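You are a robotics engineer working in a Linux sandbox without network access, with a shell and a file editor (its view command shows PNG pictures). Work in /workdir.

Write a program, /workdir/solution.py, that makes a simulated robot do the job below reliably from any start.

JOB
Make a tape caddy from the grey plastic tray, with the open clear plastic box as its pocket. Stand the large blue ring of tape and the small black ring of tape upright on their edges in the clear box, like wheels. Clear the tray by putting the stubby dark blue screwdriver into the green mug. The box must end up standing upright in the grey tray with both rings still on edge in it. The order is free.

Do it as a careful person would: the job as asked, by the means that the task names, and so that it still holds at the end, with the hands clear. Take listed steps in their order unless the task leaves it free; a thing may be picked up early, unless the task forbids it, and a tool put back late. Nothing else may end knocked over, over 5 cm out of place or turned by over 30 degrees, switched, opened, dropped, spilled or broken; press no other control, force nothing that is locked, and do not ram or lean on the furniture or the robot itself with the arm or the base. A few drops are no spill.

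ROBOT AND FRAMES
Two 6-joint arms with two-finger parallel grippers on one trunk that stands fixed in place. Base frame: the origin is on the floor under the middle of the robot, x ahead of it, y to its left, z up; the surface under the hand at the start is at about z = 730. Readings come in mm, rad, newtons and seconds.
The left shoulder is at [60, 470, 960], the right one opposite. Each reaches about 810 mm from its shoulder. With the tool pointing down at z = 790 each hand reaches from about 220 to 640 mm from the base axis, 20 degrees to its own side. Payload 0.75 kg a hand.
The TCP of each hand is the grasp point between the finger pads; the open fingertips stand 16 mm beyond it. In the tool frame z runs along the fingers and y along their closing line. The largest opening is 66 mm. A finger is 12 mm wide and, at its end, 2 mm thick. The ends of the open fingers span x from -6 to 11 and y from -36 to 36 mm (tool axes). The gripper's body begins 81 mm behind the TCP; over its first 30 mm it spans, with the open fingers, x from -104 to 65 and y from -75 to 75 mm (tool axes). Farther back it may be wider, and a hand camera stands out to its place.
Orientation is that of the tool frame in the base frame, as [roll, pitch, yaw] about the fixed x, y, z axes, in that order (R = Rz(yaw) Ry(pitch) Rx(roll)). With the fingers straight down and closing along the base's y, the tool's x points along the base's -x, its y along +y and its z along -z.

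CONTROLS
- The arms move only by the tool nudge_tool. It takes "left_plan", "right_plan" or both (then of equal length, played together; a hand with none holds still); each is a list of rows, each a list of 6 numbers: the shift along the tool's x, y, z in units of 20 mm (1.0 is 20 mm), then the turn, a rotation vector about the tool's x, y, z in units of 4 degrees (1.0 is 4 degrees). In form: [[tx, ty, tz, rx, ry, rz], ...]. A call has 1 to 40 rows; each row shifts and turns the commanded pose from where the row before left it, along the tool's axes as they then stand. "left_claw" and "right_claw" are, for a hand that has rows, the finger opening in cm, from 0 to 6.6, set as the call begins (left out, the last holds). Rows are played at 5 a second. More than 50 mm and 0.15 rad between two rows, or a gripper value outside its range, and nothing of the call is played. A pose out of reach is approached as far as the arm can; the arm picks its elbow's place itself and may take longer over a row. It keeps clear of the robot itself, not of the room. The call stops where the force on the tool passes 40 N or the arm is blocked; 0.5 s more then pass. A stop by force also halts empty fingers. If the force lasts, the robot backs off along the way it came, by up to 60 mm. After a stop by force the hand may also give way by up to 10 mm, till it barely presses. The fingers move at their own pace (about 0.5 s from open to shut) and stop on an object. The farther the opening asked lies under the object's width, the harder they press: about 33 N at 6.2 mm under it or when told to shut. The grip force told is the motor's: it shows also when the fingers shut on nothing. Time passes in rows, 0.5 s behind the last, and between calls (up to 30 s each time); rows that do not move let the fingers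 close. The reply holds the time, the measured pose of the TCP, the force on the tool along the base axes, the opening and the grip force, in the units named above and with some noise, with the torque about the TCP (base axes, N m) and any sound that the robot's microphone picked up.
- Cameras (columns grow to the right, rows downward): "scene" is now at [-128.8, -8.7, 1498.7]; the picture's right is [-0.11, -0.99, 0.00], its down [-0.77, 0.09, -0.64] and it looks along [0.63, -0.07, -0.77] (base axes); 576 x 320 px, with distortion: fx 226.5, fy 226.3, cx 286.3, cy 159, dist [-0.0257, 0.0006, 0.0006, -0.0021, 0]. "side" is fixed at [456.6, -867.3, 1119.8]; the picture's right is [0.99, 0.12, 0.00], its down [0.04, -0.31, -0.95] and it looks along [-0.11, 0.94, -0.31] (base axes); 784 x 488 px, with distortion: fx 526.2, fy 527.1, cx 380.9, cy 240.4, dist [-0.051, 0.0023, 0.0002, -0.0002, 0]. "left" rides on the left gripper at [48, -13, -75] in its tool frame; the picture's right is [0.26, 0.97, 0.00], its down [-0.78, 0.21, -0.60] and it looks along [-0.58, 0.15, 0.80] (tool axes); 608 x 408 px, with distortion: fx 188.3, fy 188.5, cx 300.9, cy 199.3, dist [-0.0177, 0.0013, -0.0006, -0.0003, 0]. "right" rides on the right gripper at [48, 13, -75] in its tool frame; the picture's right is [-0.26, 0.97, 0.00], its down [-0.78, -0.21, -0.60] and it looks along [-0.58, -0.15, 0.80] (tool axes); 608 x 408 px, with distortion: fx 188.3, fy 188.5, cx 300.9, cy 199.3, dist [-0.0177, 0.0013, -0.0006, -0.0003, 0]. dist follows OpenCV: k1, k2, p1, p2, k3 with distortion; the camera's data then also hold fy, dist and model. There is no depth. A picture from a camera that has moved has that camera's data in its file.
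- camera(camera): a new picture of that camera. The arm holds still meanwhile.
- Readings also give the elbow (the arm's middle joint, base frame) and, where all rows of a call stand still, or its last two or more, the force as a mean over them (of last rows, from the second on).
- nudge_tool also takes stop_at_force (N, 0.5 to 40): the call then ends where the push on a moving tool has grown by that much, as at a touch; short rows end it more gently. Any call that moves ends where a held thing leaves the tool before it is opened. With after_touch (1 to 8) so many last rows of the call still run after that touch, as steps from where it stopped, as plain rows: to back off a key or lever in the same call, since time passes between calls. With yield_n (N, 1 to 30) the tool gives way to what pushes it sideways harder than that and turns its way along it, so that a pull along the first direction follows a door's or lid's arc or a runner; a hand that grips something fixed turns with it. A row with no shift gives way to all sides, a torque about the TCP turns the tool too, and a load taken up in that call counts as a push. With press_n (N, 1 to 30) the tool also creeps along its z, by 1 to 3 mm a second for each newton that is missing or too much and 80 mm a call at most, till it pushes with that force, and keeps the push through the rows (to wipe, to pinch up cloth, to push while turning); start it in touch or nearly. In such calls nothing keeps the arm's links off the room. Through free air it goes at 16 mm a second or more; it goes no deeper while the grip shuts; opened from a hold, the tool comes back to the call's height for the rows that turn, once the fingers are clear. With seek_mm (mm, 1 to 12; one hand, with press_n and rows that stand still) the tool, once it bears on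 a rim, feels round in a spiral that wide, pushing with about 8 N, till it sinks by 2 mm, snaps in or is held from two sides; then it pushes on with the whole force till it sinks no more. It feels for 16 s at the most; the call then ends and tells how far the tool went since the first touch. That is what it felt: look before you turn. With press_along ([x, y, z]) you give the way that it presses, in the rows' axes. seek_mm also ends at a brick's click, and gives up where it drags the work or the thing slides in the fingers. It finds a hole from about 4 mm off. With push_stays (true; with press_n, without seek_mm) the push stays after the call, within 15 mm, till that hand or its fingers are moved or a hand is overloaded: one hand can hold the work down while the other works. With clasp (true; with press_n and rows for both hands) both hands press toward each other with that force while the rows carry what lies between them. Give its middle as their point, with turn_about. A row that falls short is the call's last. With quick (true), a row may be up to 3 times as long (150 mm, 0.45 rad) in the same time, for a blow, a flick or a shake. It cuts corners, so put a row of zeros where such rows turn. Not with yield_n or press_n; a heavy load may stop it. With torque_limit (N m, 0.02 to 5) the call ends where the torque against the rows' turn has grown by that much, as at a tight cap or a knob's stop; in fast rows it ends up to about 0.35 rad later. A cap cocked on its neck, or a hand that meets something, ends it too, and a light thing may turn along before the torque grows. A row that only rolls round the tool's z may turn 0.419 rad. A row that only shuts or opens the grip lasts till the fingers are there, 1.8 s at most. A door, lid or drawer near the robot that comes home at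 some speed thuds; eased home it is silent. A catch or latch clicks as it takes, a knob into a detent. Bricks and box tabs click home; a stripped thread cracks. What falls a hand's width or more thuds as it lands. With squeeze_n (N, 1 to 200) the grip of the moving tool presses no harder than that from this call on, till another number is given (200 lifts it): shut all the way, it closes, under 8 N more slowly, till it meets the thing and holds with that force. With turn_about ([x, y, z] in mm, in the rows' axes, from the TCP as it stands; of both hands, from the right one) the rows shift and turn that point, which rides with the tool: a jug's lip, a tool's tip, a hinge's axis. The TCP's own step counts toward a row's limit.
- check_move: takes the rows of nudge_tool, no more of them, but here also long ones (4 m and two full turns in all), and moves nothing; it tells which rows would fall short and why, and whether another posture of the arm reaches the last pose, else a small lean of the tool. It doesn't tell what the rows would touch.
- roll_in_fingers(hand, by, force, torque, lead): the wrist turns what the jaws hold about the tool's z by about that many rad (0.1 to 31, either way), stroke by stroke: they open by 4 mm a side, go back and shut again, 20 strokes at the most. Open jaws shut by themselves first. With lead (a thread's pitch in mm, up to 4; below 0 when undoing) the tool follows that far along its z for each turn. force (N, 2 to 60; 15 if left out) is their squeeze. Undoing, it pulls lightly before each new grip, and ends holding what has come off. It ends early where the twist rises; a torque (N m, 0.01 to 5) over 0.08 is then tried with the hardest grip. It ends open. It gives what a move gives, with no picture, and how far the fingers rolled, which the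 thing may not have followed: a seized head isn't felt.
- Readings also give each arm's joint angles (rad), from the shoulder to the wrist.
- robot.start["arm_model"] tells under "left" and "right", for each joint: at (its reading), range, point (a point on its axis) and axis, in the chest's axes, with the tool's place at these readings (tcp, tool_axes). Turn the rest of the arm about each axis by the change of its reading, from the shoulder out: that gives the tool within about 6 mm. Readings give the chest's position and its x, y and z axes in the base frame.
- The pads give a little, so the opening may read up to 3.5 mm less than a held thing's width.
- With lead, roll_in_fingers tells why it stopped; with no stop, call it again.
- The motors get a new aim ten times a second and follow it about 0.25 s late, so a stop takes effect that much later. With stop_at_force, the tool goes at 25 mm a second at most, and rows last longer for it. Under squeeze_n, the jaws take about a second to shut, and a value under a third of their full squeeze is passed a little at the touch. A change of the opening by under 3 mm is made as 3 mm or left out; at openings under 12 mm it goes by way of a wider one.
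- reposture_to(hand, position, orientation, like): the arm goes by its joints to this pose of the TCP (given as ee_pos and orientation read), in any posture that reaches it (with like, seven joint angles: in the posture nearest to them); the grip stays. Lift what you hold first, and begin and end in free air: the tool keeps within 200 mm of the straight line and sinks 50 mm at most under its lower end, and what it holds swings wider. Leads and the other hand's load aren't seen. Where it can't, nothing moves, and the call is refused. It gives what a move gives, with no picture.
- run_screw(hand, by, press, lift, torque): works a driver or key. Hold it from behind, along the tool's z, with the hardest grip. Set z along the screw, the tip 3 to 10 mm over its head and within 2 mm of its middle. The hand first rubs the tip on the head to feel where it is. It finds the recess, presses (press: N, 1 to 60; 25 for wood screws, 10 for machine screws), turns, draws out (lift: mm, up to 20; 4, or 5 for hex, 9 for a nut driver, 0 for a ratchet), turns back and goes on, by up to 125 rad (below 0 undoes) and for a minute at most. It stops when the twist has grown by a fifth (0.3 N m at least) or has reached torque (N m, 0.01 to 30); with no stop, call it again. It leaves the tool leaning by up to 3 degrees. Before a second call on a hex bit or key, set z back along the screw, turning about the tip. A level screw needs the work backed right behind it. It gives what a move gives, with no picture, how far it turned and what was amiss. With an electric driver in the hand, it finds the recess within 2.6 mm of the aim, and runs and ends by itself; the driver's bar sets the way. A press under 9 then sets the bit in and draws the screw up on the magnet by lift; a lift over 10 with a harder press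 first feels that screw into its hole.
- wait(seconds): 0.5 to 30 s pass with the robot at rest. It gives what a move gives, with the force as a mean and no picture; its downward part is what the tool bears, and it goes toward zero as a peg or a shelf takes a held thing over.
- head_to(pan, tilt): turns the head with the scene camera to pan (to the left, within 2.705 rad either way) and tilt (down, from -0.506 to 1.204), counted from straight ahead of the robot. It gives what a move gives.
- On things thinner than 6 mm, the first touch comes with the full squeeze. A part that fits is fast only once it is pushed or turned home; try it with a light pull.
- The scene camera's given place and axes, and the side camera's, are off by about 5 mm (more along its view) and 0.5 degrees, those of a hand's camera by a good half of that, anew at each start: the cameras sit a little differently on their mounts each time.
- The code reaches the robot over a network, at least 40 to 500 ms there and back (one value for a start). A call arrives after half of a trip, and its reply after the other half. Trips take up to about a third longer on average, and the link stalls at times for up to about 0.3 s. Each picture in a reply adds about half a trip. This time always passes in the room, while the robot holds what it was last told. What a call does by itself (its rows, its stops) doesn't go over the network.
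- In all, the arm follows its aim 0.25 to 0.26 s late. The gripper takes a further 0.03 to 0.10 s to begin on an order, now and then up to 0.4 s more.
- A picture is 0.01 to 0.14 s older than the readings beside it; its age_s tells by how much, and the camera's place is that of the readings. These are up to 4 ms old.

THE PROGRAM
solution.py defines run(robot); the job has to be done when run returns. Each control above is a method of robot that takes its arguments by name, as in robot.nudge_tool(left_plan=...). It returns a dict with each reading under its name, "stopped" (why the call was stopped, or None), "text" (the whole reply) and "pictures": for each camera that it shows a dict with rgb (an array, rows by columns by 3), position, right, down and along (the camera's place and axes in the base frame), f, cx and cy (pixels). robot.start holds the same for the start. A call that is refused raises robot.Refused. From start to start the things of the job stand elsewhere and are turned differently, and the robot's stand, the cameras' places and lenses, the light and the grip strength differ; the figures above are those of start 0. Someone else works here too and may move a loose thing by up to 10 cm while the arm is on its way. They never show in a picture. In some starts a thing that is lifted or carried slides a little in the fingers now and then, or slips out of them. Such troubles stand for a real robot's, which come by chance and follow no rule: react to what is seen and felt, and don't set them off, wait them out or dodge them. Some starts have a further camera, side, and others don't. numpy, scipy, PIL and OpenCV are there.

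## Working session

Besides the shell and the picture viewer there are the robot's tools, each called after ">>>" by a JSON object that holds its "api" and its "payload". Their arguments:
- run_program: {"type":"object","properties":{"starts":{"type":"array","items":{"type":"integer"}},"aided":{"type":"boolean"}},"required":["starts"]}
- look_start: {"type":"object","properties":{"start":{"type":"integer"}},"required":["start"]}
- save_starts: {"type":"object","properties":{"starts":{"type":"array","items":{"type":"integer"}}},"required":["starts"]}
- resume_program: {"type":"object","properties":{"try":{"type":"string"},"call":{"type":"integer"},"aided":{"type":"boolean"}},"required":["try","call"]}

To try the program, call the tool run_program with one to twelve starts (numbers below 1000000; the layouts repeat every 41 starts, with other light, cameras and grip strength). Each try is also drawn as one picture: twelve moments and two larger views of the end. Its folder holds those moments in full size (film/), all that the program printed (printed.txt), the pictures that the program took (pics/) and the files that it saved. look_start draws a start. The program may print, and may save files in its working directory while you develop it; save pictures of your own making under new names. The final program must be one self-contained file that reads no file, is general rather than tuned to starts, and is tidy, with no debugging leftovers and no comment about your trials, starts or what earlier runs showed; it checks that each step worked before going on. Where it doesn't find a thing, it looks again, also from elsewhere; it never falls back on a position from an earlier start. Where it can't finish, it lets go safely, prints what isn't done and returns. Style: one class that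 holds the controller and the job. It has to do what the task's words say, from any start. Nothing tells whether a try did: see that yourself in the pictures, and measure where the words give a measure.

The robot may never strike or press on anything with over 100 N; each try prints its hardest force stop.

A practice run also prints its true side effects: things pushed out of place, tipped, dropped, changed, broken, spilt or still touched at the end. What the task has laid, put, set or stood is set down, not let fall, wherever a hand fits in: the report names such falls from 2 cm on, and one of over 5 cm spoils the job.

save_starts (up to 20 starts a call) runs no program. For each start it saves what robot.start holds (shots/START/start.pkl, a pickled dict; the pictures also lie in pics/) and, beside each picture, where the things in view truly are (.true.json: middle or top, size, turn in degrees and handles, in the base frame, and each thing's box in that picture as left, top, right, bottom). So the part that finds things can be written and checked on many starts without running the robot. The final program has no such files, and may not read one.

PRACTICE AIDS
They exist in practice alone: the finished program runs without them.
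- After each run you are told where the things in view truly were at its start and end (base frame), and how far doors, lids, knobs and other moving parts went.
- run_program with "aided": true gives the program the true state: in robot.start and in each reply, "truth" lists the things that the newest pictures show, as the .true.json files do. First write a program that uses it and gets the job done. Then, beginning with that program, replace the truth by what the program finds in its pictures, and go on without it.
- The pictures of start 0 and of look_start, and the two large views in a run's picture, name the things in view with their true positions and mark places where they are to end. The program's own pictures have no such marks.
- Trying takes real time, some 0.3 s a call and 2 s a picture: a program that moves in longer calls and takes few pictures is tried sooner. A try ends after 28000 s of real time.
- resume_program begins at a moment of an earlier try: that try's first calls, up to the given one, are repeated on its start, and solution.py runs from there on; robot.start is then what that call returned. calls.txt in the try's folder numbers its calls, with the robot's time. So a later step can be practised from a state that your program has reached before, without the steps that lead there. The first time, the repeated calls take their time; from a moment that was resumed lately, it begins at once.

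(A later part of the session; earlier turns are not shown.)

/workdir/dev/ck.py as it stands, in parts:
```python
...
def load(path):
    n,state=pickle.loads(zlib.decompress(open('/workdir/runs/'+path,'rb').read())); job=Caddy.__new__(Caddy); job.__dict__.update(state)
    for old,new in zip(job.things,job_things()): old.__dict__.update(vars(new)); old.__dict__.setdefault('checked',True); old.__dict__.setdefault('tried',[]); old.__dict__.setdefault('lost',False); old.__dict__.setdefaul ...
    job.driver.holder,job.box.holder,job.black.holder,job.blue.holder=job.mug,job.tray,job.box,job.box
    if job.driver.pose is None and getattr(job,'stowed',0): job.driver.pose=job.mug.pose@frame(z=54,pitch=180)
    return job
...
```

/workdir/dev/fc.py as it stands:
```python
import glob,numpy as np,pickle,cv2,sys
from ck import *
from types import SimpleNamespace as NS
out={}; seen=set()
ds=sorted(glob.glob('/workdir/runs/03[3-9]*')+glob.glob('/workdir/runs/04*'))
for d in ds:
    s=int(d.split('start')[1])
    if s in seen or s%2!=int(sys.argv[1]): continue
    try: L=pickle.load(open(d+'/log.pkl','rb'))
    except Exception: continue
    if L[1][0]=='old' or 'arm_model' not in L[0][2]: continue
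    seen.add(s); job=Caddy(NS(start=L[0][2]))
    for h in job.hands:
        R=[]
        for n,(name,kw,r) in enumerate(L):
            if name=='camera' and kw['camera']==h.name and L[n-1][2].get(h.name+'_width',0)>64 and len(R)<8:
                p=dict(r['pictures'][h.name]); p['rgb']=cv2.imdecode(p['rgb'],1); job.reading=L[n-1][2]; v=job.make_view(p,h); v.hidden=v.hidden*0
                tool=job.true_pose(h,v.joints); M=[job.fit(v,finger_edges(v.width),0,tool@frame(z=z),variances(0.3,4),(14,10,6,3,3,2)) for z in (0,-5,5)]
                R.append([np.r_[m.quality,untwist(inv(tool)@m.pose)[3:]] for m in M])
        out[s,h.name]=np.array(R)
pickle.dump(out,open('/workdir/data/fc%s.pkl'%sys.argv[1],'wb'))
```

```bash
cd /workdir/dev; sed -n 880,1320p core.py; cat debug.py
```

```text
    def lag(hand, joints, way):
        """How far each joint trails its command through weight and friction, moving this way."""
        pitch = joints[1] + joints[2]
        elbow = 3.41 * np.sin(pitch) + 0.63 * (np.sin(pitch) * np.cos(joints[4])
                                               + np.cos(pitch) * np.sin(joints[4]) * np.cos(joints[3]))
        load = np.array([0, elbow + 5.9 * np.sin(joints[1]), elbow, 0, 0, 0])
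        friction = np.array([0.13, 0, 0, 0.13, 0.25, 0.2]) + np.abs(load) * [0, 0.16, 0.13, 0, 0, 0]
        return (way * friction - load * [0, 0.2, 0.11, 0, 0, 0]) * DEGREE + np.where(way > 0, *hand.bias)

    def order(self, control, **arguments):
        try:
            self.reading = control(**arguments)
        except self.robot.Refused as refusal:
            raise Failed(f"a move was refused: {refusal}")

    def take_over(self, hand):
        """Commands the tool to where it is, so that the pose from which all rows count is known."""
        hand.command, read = self.read_pose(hand), self.reading
        self.order(self.robot.reposture_to, hand=hand.name, position=read[hand.name + "_ee_pos"],
                   orientation=read[hand.name + "_orientation"], like=read[hand.name + "_joint angles"])

    def play(self, hand, poses, opening=None):
        """Commands the tool through these poses."""
        steps = untwist(inv(np.array([hand.command, *poses[:-1]])) @ np.array(poses))
        rows = np.c_[steps[:, 3:] / 20, steps[:, :3] / (4 * DEGREE)].tolist()
        for first in range(0, len(rows), 40):
            claw = {} if opening is None else {hand.name + "_claw": float(np.clip(opening / 10, 0, 6.6))}
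            self.order(self.robot.nudge_tool, **{hand.name + "_plan": rows[first:first + 40]}, **claw)
            hand.command = poses[:first + 40][-1]
            if self.reading["stopped"]:
                hand.command = self.read_pose(hand)
                if hand.held and "left the tool" in self.reading["stopped"] and self.width(hand) < 4:
                    raise self.loss(hand)
                raise Failed(f"the {hand.name} arm stopped: {self.reading['stopped']}")

    def follow(self, hand, path, opening=None, learn=True):
        """Takes the joints along a path, commanding ahead of their lag so that they keep to it."""
        previous = self.joints(hand)
        lead, way = self.inverse(hand, hand.command) - previous, np.zeros(6)
        commands = [previous + lead]
        for joints in path:
            change = np.clip((joints - previous) / (0.06 * DEGREE), -1, 1)
            way += (np.sign(change) - way) * np.abs(change)
            lead += (self.lag(hand, joints, np.sign(change)) - lead) * np.abs(change)
            step = untwist(inv(self.forward(hand, commands[-1])) @ self.forward(hand, joints + lead))
            pieces = int(max(norm(step[:3]) / 0.14, norm(step[3:]) / 47)) + 1
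            commands += list(np.linspace(commands[-1], joints + lead, pieces + 1)[1:])
            previous = joints
        self.play(hand, self.forward(hand, np.array(commands[1:] + commands[-1:])), opening)
        if learn:
            miss = np.clip(path[-1] - self.joints(hand), -0.6 * DEGREE, 0.6 * DEGREE)
            hand.bias = np.clip(hand.bias + 0.7 * miss * [way > 0.8, way < -0.8], -1.2 * DEGREE, 1.2 * DEGREE)

    @staticmethod
    def eased(motion, speed):
        """Fractions of a motion, one for each row, that start and end gently."""
        count = int(1.5 * max(norm(motion[3:]) / speed, norm(motion[:3]) / (speed * 0.004))) + 1
        return (1 - np.cos(np.pi * np.arange(1, count + 1) / count))[:, None] / 2

    def line(self, hand, start, goal, speed):
        motion = untwist(inv(start) @ goal)
        return self.joints_for(hand, start @ twist(self.eased(motion, speed) * motion))

    def glide(self, hand, *goals, speed=12, opening=None, within=None, learn=True):
        """Moves the tool in straight lines and, unless it is held up, corrects it to within so many mm."""
        for attempt in range(4):
            ends = [self.tool(hand), *(goals[-1:] if attempt else goals)]
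            path = np.vstack([self.line(hand, a, b, speed) for a, b in zip(ends, ends[1:])])
            if np.abs(np.diff(np.vstack([self.joints(hand), path]), axis=0)).max() > 0.6:
                raise Failed(f"the {hand.name} arm cannot go straight there")
            self.follow(hand, path, opening, learn)
            miss = untwist(inv(goals[-1]) @ self.tool(hand))
            if within is None or norm(miss[3:]) > 15 or norm(miss * [40, 40, 40, 0.7, 1, 0.7]) < within:
                break
        return norm(miss[3:])

    def travel(self, hand, goal):
        """Goes to a pose by the lowest way that keeps the hand and its load clear of everything."""
        points = np.vstack([hand.body, finger_points(self.width(hand) if hand.held else 66)]
                           + ([apply(inv(hand.grip), hand.held.body[::3])] if hand.held else []))
        heights, start = self.heights(190), self.tool(hand)
        lifts = np.array([(a, b) for a in (0, 25, 55, 90, 140, 200) for b in (0, 25, 55, 90, 140, 200)])
        ends = np.stack([frame(z=lifts[:, 0]) @ start, frame(z=lifts[:, 1]) @ goal], 1)
        joints = self.joints_for(hand, ends)
        sweeps = self.true_pose(hand, np.linspace(joints[:, 0], joints[:, 1], 30, axis=1))
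        gaps = self.clearance(heights, apply(sweeps, points)).min(1)
        awkward = np.maximum(0, np.maximum(JOINT_LOW - joints, joints - JOINT_HIGH)).max(2)
        jump = np.abs(joints - [self.joints(hand), self.joints_for(hand, goal)]).max(2) > 1
        best = np.argmin(lifts.sum(1) + 25 * np.maximum(0, 18 - gaps) + 8000 * (awkward + jump).sum(1))
        speed = 24 if hand.held else 36
        (first, last), (a, b) = ends[best], joints[best]
        steps = untwist(inv(sweeps[best, :-1]) @ sweeps[best, 1:])
        length = np.r_[0, 0, norm(steps[:, :3], axis=1).sum(), 0, 0, norm(steps[:, 3:], axis=1).sum()]
        path = [self.line(hand, start, first, speed)] * int(lifts[best, 0] > 0)
        path += [a + self.eased(length, speed) * (b - a)]
        path += [self.line(hand, last, goal, speed)] * int(lifts[best, 1] > 0)
        self.follow(hand, np.vstack(path), None if hand.held else 66)

    @staticmethod
    def home(hand):
        return frame(280, hand.shoulder[1] - 30, 1080, pitch=180)

    def parked(self, hand):
        return norm((self.tool(hand) - self.home(hand))[:3, 3]) < 80

    def park(self, *hands):
        for hand in hands:
            if not self.parked(hand):
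                self.travel(hand, self.home(hand))

    def make_way(self, hand):
        self.park(self.left if hand is self.right else self.right)

    def set_fingers(self, hand, opening):
        self.play(hand, [hand.command] * 4, opening)

    # ---------------------------------------------------------------- planning

    def variants(self, thing):
        """All poses of a resting thing that differ only by its symmetry."""
        rest, period = min(thing.rests, key=lambda rest: abs(abs(rest[0][2, 2]) - abs(thing.pose[2, 2])))
        ahead = thing.pose[:3, 0 if abs(rest[2, 2]) > 0.5 else 2]
        heading = (period > 0) * np.arctan2(ahead[1], ahead[0]) / DEGREE
        level = frame(*thing.pose[:2, 3], self.support(thing, thing.pose[:3, 3]), heading) @ rest @ thing.symmetry
        return thing.pose @ inv(self.settled(thing, thing.pose)) @ level if thing.propped else level

    def pick_cost(self, hand, thing, hold, tools):
        """What it takes to grip a thing with the tool at these poses."""
        cost = self.strain(hand, tools, hold.opening, thing) + 2 * np.abs(tools[..., 2, 1])
        for before, after, share in ((frame(), frame(z=-80), 0.3), (frame(z=30), frame(), 0.1),
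                                     (frame(), hold.entry, 0.2)):
            able = np.isfinite(cost)
            cost[able] += share * self.strain(hand, before @ tools[able] @ after, hold.opening, thing)
        if thing is not self.box and self.beyond(self.box, thing.pose[:3, 3]) < 0:
            for gap, opening in ((0, hold.opening), (40, 66)):
                cost += 2 * self.rim_strain(hand, tools @ frame(z=-gap), opening, self.box)
        return cost

    def place_cost(self, hand, thing, hold, goal, tools):
        """What it takes to set a thing down, for tool poses that are listed by the goal's places."""
        cost = self.strain(hand, tools, hold.release, goal.holder or thing) + 2 * np.abs(tools[..., 2, 1])
        able = np.isfinite(cost)
        cost[able] += 0.3 * self.strain(hand, frame(z=goal.lift) @ tools[able], hold.release, thing)
        if goal.holder:
            looks_away = np.clip(-4 * tools[able][:, 2, 0], 0, 1.6) * (goal.holder is not self.mug)
            cost[able] += looks_away + self.rim_strain(hand, tools[able], hold.release, goal.holder)
        return (cost.T + goal.cost).T

    def ways_to(self, goal, hand, thing, hold, grips):
        """For each grip, the least that it takes to set the thing down at a goal."""
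        poses = goal.places[:, None] @ thing.symmetry
        return np.array([self.place_cost(hand, thing, hold, goal, poses @ grip).min(initial=np.inf) for grip in grips])

    def final_goal(self, thing, hand=None):
        """The poses in which a thing may end, with the heights to stop at on the way down."""
        holder = thing.holder
        if thing is self.driver:
            leans = frames(yaw=np.arange(0, 360, 15), pitch=[170, 162, 154])[:, None]
            places = frame(*holder.pose[:2, 3], TABLE + 31) @ leans @ frames(x=[0, -7], z=[-28, -40])
            return Record(holder=holder, places=places.reshape(-1, 4, 4), cost=np.tile([0, 1.5], 2 * len(leans)),
                          lift=110, stops=(80, 45, 10, -2))
        if thing is self.box:
            shifts = frames(x=[-13, -6, 0, 6, 13], y=[-14, 0, 14], z=[4], yaw=[-12, -5, 0, 5, 12])
            places = holder.pose @ shifts
            cost = np.sum((untwist(shifts) * [0, 0, 4, 0.04, 0.04, 0]) ** 2, 1)
            cost += (places[:, 0, 3] - places[:, 0, 3].min()) / 50
            return Record(holder=holder, places=places, cost=cost, lift=50, stops=(40, 20, 8, -2))
        other, sides = self.black if thing is self.blue else self.blue, np.array([-1, 1]) * (28 - thing.width * 0.66)
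        if self.in_place(other):
            beside = (inv(holder.pose) @ other.pose)[1, 3]
            sides = [(beside - np.copysign(other.width / 2 + 29, beside)) / 2]
        places = holder.pose @ frames(y=sides, z=[4], yaw=[90]) @ thing.rests[1][0]
        wrong_side = (places[:, 1, 3] < holder.pose[1, 3]) == (thing is self.black)
        return Record(holder=holder, places=places, cost=2.0 * wrong_side, lift=80, stops=(66, 48, 28, 8, 0.5))

    def table_goal(self, thing, hand):
        """Poses on the open table, rated by room, by the way there, and by the grip that is to follow."""
        final = self.final_goal(thing)
        last = min(self.hands, key=lambda hand: norm(hand.shoulder - thing.holder.pose[:3, 3]))
        spots, cost = self.open_spots(thing)
        reach = np.max([norm(spots[:, :2, 3] - each.shoulder[:2], axis=1) for each in (hand, last)], 0)
        cost += norm(spots[:, :2, 3] - thing.pose[:2, 3], axis=1) / 600
        keep = np.argsort(cost + np.maximum(0, reach - (490 if thing is self.box else 580)) / 40)[:36]
        rests = np.vstack([frame(yaw=np.arange(0, period or 1, 15)) @ rest for rest, period in thing.rests])
        places = (spots[keep, None] @ rests).reshape(-1, 4, 4)
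        sequel = np.full(len(places), 12.0)
        for hold in thing.holds:
            onward = self.ways_to(final, last, thing, hold, hold.grips) + hold.cost
            for k in np.argsort(onward)[:min(4, np.isfinite(onward).sum())]:
                tools = places[:, None] @ thing.symmetry @ hold.grips[k]
                sequel = np.minimum(sequel, onward[k] + self.pick_cost(last, thing, hold, tools).min(1))
        return Record(holder=None, places=places, cost=np.repeat(cost[keep], len(rests)) + 0.6 * sequel,
                      lift=30, stops=(7, -1))

    def plans(self, thing, make_goal):
        """The hands and grips that can take a thing to a goal, each with what that takes."""
        for hand in self.hands:
            goal = None
            for hold in thing.holds:
                tools = self.variants(thing)[:, None] @ hold.grips
                picks = self.pick_cost(hand, thing, hold, tools) + hold.cost + 0.5 * (hand is self.left)
                picks += 0.1 * np.abs(self.joints_for(hand, tools) - self.joints(hand)).max(-1)
                for tool in thing.tried:
                    picks += 2 * np.exp(-apart(tool, tools.reshape(-1, 4, 4)) / 40).reshape(picks.shape)
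                for k in np.flatnonzero(np.isfinite(picks.min(0))):
                    goal = goal or make_goal(thing, hand)
                    cost = picks[:, k].min() + self.ways_to(goal, hand, thing, hold, hold.grips[[k]])[0]
                    if np.isfinite(cost):
                        yield Record(thing=thing, hand=hand, hold=hold, grip=hold.grips[k], cost=cost,
                                     tool=tools[np.argmin(picks[:, k]), k], make_goal=make_goal)

    def choose(self, thing):
        """The easiest way to bring a thing to its place or, failing that, to a better spot on the table.

        If the thing has fallen where the box keeps it out of reach, the box goes to the table first.
        """
        plans = list(self.plans(thing, self.final_goal)) if self.ready_for(thing) else []
        if not any(plan.cost < 8 for plan in plans):
            plans += self.plans(thing, self.table_goal)
        if not plans and self.astray(thing) and self.in_place(self.box):
            plans += self.plans(self.box, self.table_goal)
        if not plans:
            thing.checked = False
            raise Failed(f"there is no way to move the {thing.name}")
        return min(plans, key=lambda plan: plan.cost)

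    # ---------------------------------------------------------------- picking and placing

    def pick(self, plan):
        """Comes up to a thing, looking at it again from afar and from close by, and grips it."""
        thing, hand, hold, tool, seen = plan.thing, plan.hand, plan.hold, plan.tool, False
        thing.tried.append(tool)
        self.make_way(hand)
        self.travel(hand, tool @ frame(z=-95))
        for gap in (40, 0):
            thing.mark = thing.mark if thing.propped else None
            seen |= self.look(hand, thing)
            tools = self.variants(thing) @ plan.grip
            if apart(tool, tools).min() > 25:
                raise Failed(f"the {thing.name} has moved")
            if not (thing.checked and (seen or gap)):
                thing.checked = False
                raise Failed(f"the {thing.name} is not where it was")
            tool = tools[np.argmin(apart(tool, tools))]
            if gap:
                self.glide(hand, tool @ hold.entry @ frame(z=-gap), within=2, speed=18)
< truncated lines 247-272 >
...f that place, and aims again from there."""
        thing, tool, arrived = hand.held, None, False
        for attempt in range(7):
            goal = make_goal(thing, hand)
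            tools = goal.places[:, None] @ thing.symmetry @ hand.grip
            cost, tools = self.place_cost(hand, thing, hand.hold, goal, tools).ravel(), tools.reshape(-1, 4, 4)
            if not np.isfinite(cost).any():
                break
            tool, earlier = tools[np.argmin(cost + (apart(tool, tools) / 30 if attempt else 0))], tool
            if arrived and apart(tool, earlier) < 15:
                return goal, tool
            self.make_way(hand)
            self.travel(hand, frame(z=goal.lift) @ tool)
            holders = [goal.holder] if goal.holder else []
            for holder in holders:
                holder.checked &= attempt > 0
            self.look(hand, *holders)
            arrived = all(holder.checked for holder in holders)
            if not self.verify(*holders):
                break
        raise Failed(f"there is no way to set the {thing.name} down")

    def place(self, hand, make_goal):
        """Lifts the held thing, lowers it at its place until it rests, and lets go."""
        gripped_spot = hand.grip @ frame(*PAD)
        self.glide(hand, frame(z=35) @ self.tool(hand))
        self.look(hand)
        if (inv(hand.grip) @ gripped_spot)[2, 3] > PAD[2] + 17:
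            print(f"the {hand.held.name} has slid to the fingertips")
            return self.lower(hand)
        goal, tool = self.hover(hand, make_goal)
        for height in goal.stops[:-1]:
            if self.glide(hand, frame(z=height) @ tool, within=3.5, speed=10) > 7:
                hand.held.bumps += 1
                if not goal.holder:
                    return self.lower(hand)
                raise Failed(f"something is in the way of the {hand.held.name}")
        self.glide(hand, frame(z=goal.stops[-1]) @ tool, speed=4, learn=False)
        self.let_go(hand)

    def let_go(self, hand):
        thing, hold = self.unload(hand), hand.hold
        for opening in (min(self.width(hand) + 6, hold.release), hold.release):
            self.set_fingers(hand, opening)
        tool, axis = self.tool(hand), thing.pose[:3, 2]
        away = frame(*(axis * np.copysign(55, -axis @ tool[:3, 2]) if hold.threaded else (0, 0, 55))) @ tool
        self.glide(hand, away, speed=10)
        self.glide(hand, frame(z=20) @ away @ frame(z=-30), speed=25, opening=66)
        self.look(hand, thing)

    def unload(self, hand):
        """Notes that the held thing now rests below the hand."""
        thing = hand.held
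        thing.pose = self.settled(thing, self.tool(hand) @ inv(hand.grip))
        hand.held, thing.carried, thing.propped = None, False, False
        self.unsettle(thing)
        return thing

    def loss(self, hand):
        """Notes that the held thing has fallen, and gives that as a failure."""
        hand.held.unplanned = True
        return Failed(f"the {self.unload(hand).name} slipped out of the fingers")

    def unsettle(self, thing):
        """Notes that a thing and all near it may have been moved."""
        for other in self.things:
            if other.pose is not None and other is not self.tray and norm((other.pose - thing.pose)[:2, 3]) < 90:
                other.checked = False

    def transfer(self, plan):
        """Moves a thing once; if it cannot be set down as planned, it goes back on the table."""
        self.pick(plan)
        for make_goal in [plan.make_goal] * 2 + [self.table_goal] * 3:
            try:
                return self.place(plan.hand, make_goal)
            except Failed as failure:
                if not plan.hand.held:
                    raise
                print(failure)
        self.lower(plan.hand)

    def lower(self, hand):
        """Brings the held thing straight down until it rests on whatever is there, and lets go."""
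        hand.held.unplanned = True
        while apply(self.tool(hand) @ inv(hand.grip), hand.held.body)[:, 2].min() > TABLE + 3:
            if self.glide(hand, frame(z=-6) @ self.tool(hand), speed=4, learn=False) > 3.5:
                break
        self.let_go(hand)

    # ---------------------------------------------------------------- the job

    def in_place(self, thing):
        """Whether a thing is in its holder and stands as it should; a box that got there by mishap does not count."""
        if thing.pose is None or thing.carried or thing.propped:
            return False
        if thing is self.box:
            foot = apply(thing.pose, thing.body[thing.body[:, 2] < 10])
            return self.beyond(self.tray, foot).max() < 3 and not thing.unplanned
        standing = thing is self.driver or abs(thing.pose[2, 2]) < 0.3
        return standing and self.beyond(thing.holder, thing.pose[:3, 3]) < 0

    def astray(self, thing):
        """Whether a thing lies in the tray or the box, but not as it is to end."""
        return (thing is not self.box and thing.pose is not None and not self.in_place(thing)
                and min(self.beyond(holder, thing.pose[:3, 3]) for holder in (self.tray, self.box)) < 0)

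    def ready_for(self, thing):
        """Whether the steps that must come before this thing's have been done."""
        tidy = not any(self.astray(other) for other in (self.driver, self.black, self.blue) if other is not thing)
        return thing is self.driver or (tidy and (thing is self.box or self.in_place(self.box)))

    def recover(self):
        """Frees the hands after a step that failed."""
        for hand in self.hands:
            if hand.held:
                self.lower(hand)
            elif self.tool(hand)[2, 3] < TABLE + 130:
                self.glide(hand, frame(z=60) @ self.tool(hand))

    def attempt(self, action, *arguments):
        """Begins an action with free hands, and gives its result, or None if it fails."""
        try:
            self.recover()
            return action(*arguments)
        except Failed as failure:
            print(failure)
            return None

    def step(self, thing):
        """Moves a thing on toward its place, and tells whether there was any need and way to."""
        if not (self.verify(thing) and (thing.propped or self.verify(thing.holder))) or self.in_place(thing):
            return False
        if thing.bumps > 5 or not (self.ready_for(thing) or self.astray(thing)):
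            return False
        thing.unplanned = False
        self.map_table()
        self.transfer(self.choose(thing))
        return True

    def advance(self, thing):
        """Takes a few steps with a thing, and tells whether there was any to take."""
        steps = 0
        while steps < 4 and self.attempt(self.step, thing) is not False:
            steps += 1
        return steps > 0

    def work(self):
        order, idle_rounds = [self.driver, self.box, self.black, self.blue], 0
        for _ in range(7):
            if idle_rounds < 2:
                idle_rounds += not any([self.advance(thing) for thing in order])
        for thing in order:
            if not (thing.checked and self.in_place(thing)):
                print(f"not done: the {thing.name} is not seen to stand in the {thing.holder.name}")
        self.attempt(self.park, *self.hands)

    def run(self):
        self.survey()
        self.work()


def run(robot):
    Caddy(robot).run()


import pickle, time, traceback, os, zlib
np.set_printoptions(linewidth=200, suppress=True, precision=1)
NAMES={'tray':'ball tray','blue ring':'masking tape','black ring':'insulating tape','mug':'mug','screwdriver':'stubby screwdriver','box':'spares box'}
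class Tap:
    def __init__(s, robot): s.robot=robot; s.start=robot.start; s.Refused=robot.Refused; s.log=[('start',{},robot.start)]; s.truth={}; s.keep(robot.start)
    def keep(s,r):
        for t in r.get('truth') or []:
            for k,n in NAMES.items():
                if t['name']==n and ('top' in t)==(k=='tray'): s.truth[k]=t
    def __getattr__(s, name):
        def call(**k):
            r=getattr(s.robot,name)(**k); s.keep(r); s.last=r
            s.log.append((name,k,{**r,'pictures':{c:{**p,'rgb':cv2.imencode('.png',p['rgb'])[1]} for c,p in r['pictures'].items()}})); return r
        return call
class Debug(Caddy):
    def __init__(s, robot):
        s.out=open('log.txt','w'); s.items=[]; s.txt=''; s.t0=time.process_time(); super().__init__(robot)
    def say(s,*a): print('%3d'%(len(s.robot.log)-1),*a,file=s.out,flush=True)
    def desc(s,T): return '%s az%.0f tilt%.0f xz%.1f'%(T[:3,3],np.degrees(np.arctan2(T[1,2],T[0,2])),np.degrees(np.arccos(np.clip(-T[2,2],-1,1))),T[2,0])
    def note(s,v,th,m,tr):
        old=th.mark; super().note(v,th,m,tr); s.txt+=' %s%s %.2f/%.1f'%(th.name[:3],('*' if th.mark is not old else '')+('' if tr else '~')+'^'*m.propped,m.quality,m.seen); s.items.append((th.edges,inv(v.pose)@m.pose,(255,0,255)))
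    def search(s,v,th,c,span):
        m=super().search(v,th,c,span); s.txt+=' [%s?%d %.2f/%.1f]'%(th.name[:3],span[0],m.quality,m.seen); return m
    def fit_resting(s,v,th,p,pr):
        m=super().fit_resting(v,th,p,pr)
        if p is th.pose and m.seen>.3 and m.quality<=th.sure-.11: s.txt+=' (%s %.2f/%.1f)'%(th.name[:3],m.quality,m.seen); s.items.append((th.edges,inv(v.pose)@m.pose,(255,128,0)))
        return m
    def fit(s,*a):
        m=super().fit(*a); s.fits.append(m); return m
    def take(s,hand=None):
        s.fits=[]; s.view=super().take(hand); return s.view
    def check_grip(s,v):
        old=v.hand.grip
        try: super().check_grip(v)
        finally:
            m=max(s.fits+[NO_MATCH],key=lambda m:m.score); d=untwist(inv(old@frame(*PAD))@v.hand.grip@frame(*PAD))
            s.txt+=' HELD %.2f/%.1f n%d rot%s sh%s w%.1f'%(m.quality,m.seen,len(s.fits),-d[:3]/DEGREE,-d[3:],v.width)
            if m.quality: s.items.append((v.hand.held.edges,inv(v.pose)@m.pose,(0,255,0)))
    def look(s,hand=None,*w):
        s.txt=''; s.items=[]; s.view=None
        try: return super().look(hand,*w)
        finally:
            v=s.view; s.say('look',hand.name[0] if hand else 's',[t.name[:3] for t in w],s.txt)
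            for th in list(w)[:1]+([hand.held] if hand and hand.held else []):
                t=s.robot.truth.get(th.name)
                if th.pose is not None and t: s.say('     est',th.pose[:3,3],'z-axis',np.degrees(np.arctan2(th.pose[1,2],th.pose[0,2])).round(1),np.degrees(np.arccos(np.clip(th.pose[2,2],-1,1))).round(1),'x-yaw',np.degrees(np.arctan2(th.pose[1,0],th.pose[0,0])).round(1),'| true',t.get('centre',t.get('top')),t.get('yaw'),t.get('tilt'),t.get('foot_top_z'))
            if v is not None:
                p=list(s.robot.last['pictures'].values())[0]; im=cv2.undistort(p['rgb'],v.lens,np.array(p['dist']))
                for e,pose,col in s.items:
                    l=s.trace(v,e,(v.pose@pose)[None])
                    for u in l.place[l.shown]: cv2.circle(im,tuple(np.round(u*16).astype(int)),12,col,-1,cv2.LINE_AA,4)
                n=len(s.robot.log)-1; cv2.putText(im,str(n),(5,400),0,.7,(255,255,0),2); cv2.imwrite('o%03d.jpg'%n,im[...,::-1])
    def glide(s,hand,*g,**k):
        n=len(s.robot.log); r=super().glide(hand,*g,**k); T=s.tool(hand); d=untwist(inv(g[-1])@T)
        s.say('  glide',hand.name[0],s.desc(g[-1]),'err',T[:3,3]-g[-1][:3,3],d[:3]/DEGREE,'n%d'%(len(s.robot.log)-n),'F',np.array(s.reading[hand.name+'_force']),'w',s.width(hand)); return r
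    def travel(s,hand,g,**k):
        n=len(s.robot.log); super().travel(hand,g,**k); T=s.tool(hand)
        s.say('  travel',hand.name[0],s.desc(g),'err',T[:3,3]-g[:3,3],'q',np.degrees(s.joints(hand)).round().astype(int),'rows',sum(len(c[1].get(hand.name+'_plan',[])) for c in s.robot.log[n:]),'w',s.width(hand))
    def set_fingers(s,hand,o,*a,**k):
        super().set_fingers(hand,o,*a,**k); s.say('  fingers',o,s.width(hand),s.tool(hand)[:3,3])
    def collar_in_mug(s,v):
        r=super().collar_in_mug(v); s.txt+=' COLLAR'*int(r); return r
    def choose(s,th):
        p=super().choose(th); th=p.thing; s.say('PLAN',th.name,p.hand.name,p.make_goal.__name__[:5],'hold',[h is p.hold for h in th.holds].index(True),'cost %.2f'%p.cost,s.desc(p.tool),'cpu %.0f'%(time.process_time()-s.t0)); return p
    def hover(s,hand,make_goal):
        goal,tool=super().hover(hand,make_goal); th=hand.held
        if DROP and goal.holder:
            if not hasattr(s,'rng'):
                s.rng=np.random.default_rng(int(abs(sum(s.robot.start['left_ee_pos']))*10)+DROP[0]); s.drops=list(s.rng.choice(DROP[1],DROP[2],replace=False))
            if th.name in s.drops:
                s.drops.remove(th.name); a=s.rng.uniform(0,1)**.5*(70 if th is not s.box else 45); b=s.rng.uniform(.6,1.7)*np.pi
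                s.travel(hand,frame(a*np.cos(b),a*np.sin(b),goal.lift)@tool); s.set_fingers(hand,66); s.say('DROPPED',th.name)
                print('test drop:'); raise s.loss(hand)
        return goal,tool
    def place(s,*a):
        try: return super().place(*a)
        except Failed as f: s.say('PLACE FAILED',f); raise
    def step(s,th):
        if th.checked and th.holder.checked and s.in_place(th): return False
        n=len(s.robot.log)-1
        open('ck%03d.pkl'%n,'wb').write(zlib.compress(pickle.dumps((n,{k:v for k,v in s.__dict__.items() if k not in ('robot','out','view','fits','items')})),1))
        if STEPS[0]<=0: return False
        STEPS[0]-=1; s.say('STEP',th.name)
        try: return super().step(th)
        except Failed as f: s.say('FAILED',f); raise
    def survey(s):
        super().survey(); cv2.imwrite('map.png',cv2.applyColorMap(np.clip((s.heights()-TABLE)*2,0,255).astype(np.uint8)[::-1,::-1].repeat(3,0).repeat(3,1),cv2.COLORMAP_TURBO))
def run(robot):
    tap=Tap(robot)
    if RESUME:
        n,state=pickle.loads(zlib.decompress(open(RESUME,'rb').read())); job=Debug.__new__(Debug); job.__dict__.update(state)
        tap.log+=[('old',{},{})]*n; job.robot=tap; job.out=open('log.txt','w'); job.t0=time.process_time(); job.fits=[]; job.items=[]
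        for old,new in zip(job.things,job_things()): old.__dict__.update(vars(new)); old.__dict__.setdefault('checked',True); old.__dict__.setdefault('tried',[]); old.__dict__.setdefault('lost',False); old.__dict__.setdefault('bumps',0); old.__dict__.setdefault('propped',False); old.__dict__.setdefault('unplanned',False)
        job.driver.holder,job.box.holder,job.black.holder,job.blue.holder=job.mug,job.tray,job.box,job.box
        if job.driver.pose is None and getattr(job,'stowed',0): job.driver.pose=job.mug.pose@frame(z=54,pitch=180)
    else: job=Debug(tap)
    try: job.work() if RESUME else job.run()
    except Exception: job.say(traceback.format_exc()); print(traceback.format_exc()[-400:])
    for h in job.hands: e=job.errors[h.slots]; job.say(h.name,np.degrees(e[:6]),e[6:9],e[12:],'bias',(h.bias/DEGREE).round(2).tolist())
    job.say('cpu %.0f'%(time.process_time()-job.t0),'clock',job.reading.get('clock'))
    pickle.dump(tap.log,open('log.pkl','wb'))
```

```bash
cd /workdir/dev; sed -n 1105,1155p core.py; cat ck.py
```

```text
    # ---------------------------------------------------------------- picking and placing

    def pick(self, plan):
        """Comes up to a thing, looking at it again from afar and from close by, and grips it."""
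        thing, hand, hold, tool, seen = plan.thing, plan.hand, plan.hold, plan.tool, False
        thing.tried.append(tool)
        self.make_way(hand)
        self.travel(hand, tool @ frame(z=-95))
        for gap in (40, 0):
            thing.mark = thing.mark if thing.propped else None
            seen |= self.look(hand, thing)
            tools = self.variants(thing) @ plan.grip
            if apart(tool, tools).min() > 25:
                raise Failed(f"the {thing.name} has moved")
            if not (thing.checked and (seen or gap)):
                thing.checked = False
                raise Failed(f"the {thing.name} is not where it was")
            tool = tools[np.argmin(apart(tool, tools))]
            if gap:
                self.glide(hand, tool @ hold.entry @ frame(z=-gap), within=2, speed=18)
        self.unsettle(thing)
        self.glide(hand, tool @ hold.entry @ frame(z=-26), opening=hold.opening, within=1.5)
        path = self.clear_of_table(hand, tool @ hold.entry, tool) if hold.entry[:3, 3].any() else [tool]
        if self.glide(hand, *path, speed=8, learn=False) > 7:
            raise self.back_off(hand, thing, f"something is in the way of the {thing.name}")
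        self.set_fingers(hand, 0)
        if not hold.widths[0] <= self.width(hand) <= hold.widths[1]:
            self.set_fingers(hand, hold.opening)
            raise self.back_off(hand, thing, f"the grip missed the {thing.name}")
        hand.held, hand.hold, thing.carried, thing.mark = thing, hold, True, None
        hand.grip = plan.grip @ frame(*(untwist(inv(path[-1]) @ self.tool(hand))[3:] * [1, 0, 1]))

    def clear_of_table(self, hand, start, end):
        """Goes down to the start of a low slide, and gives the slide, raised if the fingertips met the table."""
        self.glide(hand, start, speed=8, learn=False)
        held_up = (self.tool(hand) - start)[2, 3]
        return frame(z=min(held_up + 2, 10) * (held_up > 2)) @ np.array([start, end])

    def back_off(self, hand, thing, reason):
        """Draws the hand back from a grip that went wrong, and gives that as a failure."""
        thing.bumps += 1
        self.glide(hand, self.tool(hand) @ frame(z=-50))
        return Failed(reason)

    def hover(self, hand, make_goal):
        """Carries the held thing over its place, makes sure of that place, and aims again from there."""
        thing, tool, arrived = hand.held, None, False
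        for attempt in range(7):
            goal = make_goal(thing, hand)
            tools = goal.places[:, None] @ thing.symmetry @ hand.grip
import sys,pickle,zlib
sys.path.insert(0,'/workdir/dev')
from core import *
np.set_printoptions(linewidth=200,suppress=True,precision=1)
def load(path):
    n,state=pickle.loads(zlib.decompress(open('/workdir/runs/'+path,'rb').read())); job=Caddy.__new__(Caddy); job.__dict__.update(state)
    for old,new in zip(job.things,job_things()): old.__dict__.update(vars(new)); old.__dict__.setdefault('checked',True); old.__dict__.setdefault('tried',[]); old.__dict__.setdefault('lost',False); old.__dict__.setdefault('bumps',0); old.__dict__.setdefault('propped',False)
    job.driver.holder,job.box.holder,job.black.holder,job.blue.holder=job.mug,job.tray,job.box,job.box
    if job.driver.pose is None and getattr(job,'stowed',0): job.driver.pose=job.mug.pose@frame(z=54,pitch=180)
    return job
def desc(T): return '%s az%.0f tilt%.0f xz%.1f'%(T[:3,3],np.degrees(np.arctan2(T[1,2],T[0,2])),np.degrees(np.arccos(np.clip(-T[2,2],-1,1))),T[2,0])
def mapimg(job,path='m.png'): cv2.imwrite(path,cv2.applyColorMap(np.clip((job.heights()-TABLE)*2,0,255).astype(np.uint8)[::-1,::-1].repeat(3,0).repeat(3,1),cv2.COLORMAP_TURBO))
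```

```bash
cd /workdir/dev; sed -e 's/len(R)<8/len(R)<40/; s/(0,-5,5)/(0,-6,6)/; s#data/fc%s#data/fd%s#' fc.py > fd.py; (timeout 560 python3 fd.py 0 & timeout 560 python3 fd.py 1; wait); ls -la ../data/fd*
```

```text
-rw-r--r-- 1 agent agent 142685 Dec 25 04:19 ../data/fd0.pkl
-rw-r--r-- 1 agent agent 164887 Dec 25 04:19 ../data/fd1.pkl
```

```bash
cd /workdir/dev; cat > fe.py <<'E'
import pickle,numpy as np
np.set_printoptions(linewidth=200,suppress=True,precision=2)
D={**pickle.load(open('../data/fd0.pkl','rb')),**pickle.load(open('../data/fd1.pkl','rb'))}
res={}
for k,R in D.items():
    if len(R)<4: continue
    B=R[np.arange(len(R)),R[:,:,0].argmax(1)]
    top=B[np.argsort(-B[:,0])[:max(3,len(B)//3)]]; ref=np.median(top[:,1:],0)
    def err(m): return np.linalg.norm(m[1:]-ref)
    res.setdefault('first',[]).append(err(next((m for m in R[:,0] if m[0]>.5),R[0,0])))
    for th in (.7,.75,.8,2):
        for n in (4,6,99):
            best=None
            for m in B[:n]:
                if best is None or m[0]>best[0]: best=m
                if best[0]>th: break
            res.setdefault((th,n),[]).append(err(best))
            if err(best)>4 and th==.75: print(k,th,n,len(B),best,ref,top[:3,0])
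for k,v in res.items(): v=np.array(v); print(k,len(v),'med %.2f p90 %.2f max %.1f'%(np.median(v),np.percentile(v,90),v.max()),(v>3).sum(),(v>5).sum())
print(np.percentile([R[:,:,0].max() for R in D.values() if len(R)>3],[0,5,25,50,75]))
E
python3 fe.py
```

```text
(101, 'left') 0.75 4 7 [ 0.69 -4.19 -1.12 -3.68] [-6.68  1.49  3.59] [0.76 0.73 0.71]
first 178 med 0.14 p90 0.31 max 11.1 7 7
(0.7, 4) 178 med 0.12 p90 0.33 max 8.1 1 1
(0.7, 6) 178 med 0.12 p90 0.33 max 0.7 0 0
(0.7, 99) 178 med 0.12 p90 0.33 max 0.7 0 0
(0.75, 4) 178 med 0.12 p90 0.31 max 8.1 1 1
(0.75, 6) 178 med 0.11 p90 0.31 max 0.7 0 0
(0.75, 99) 178 med 0.11 p90 0.29 max 0.7 0 0
(0.8, 4) 178 med 0.10 p90 0.30 max 8.1 1 1
(0.8, 6) 178 med 0.08 p90 0.27 max 0.7 0 0
(0.8, 99) 178 med 0.09 p90 0.33 max 0.7 0 0
(2, 4) 178 med 0.10 p90 0.30 max 8.1 1 1
(2, 6) 178 med 0.08 p90 0.26 max 0.7 0 0
(2, 99) 178 med 0.09 p90 0.32 max 0.7 0 0
[0.74 0.77 0.79 0.8  0.81]
```

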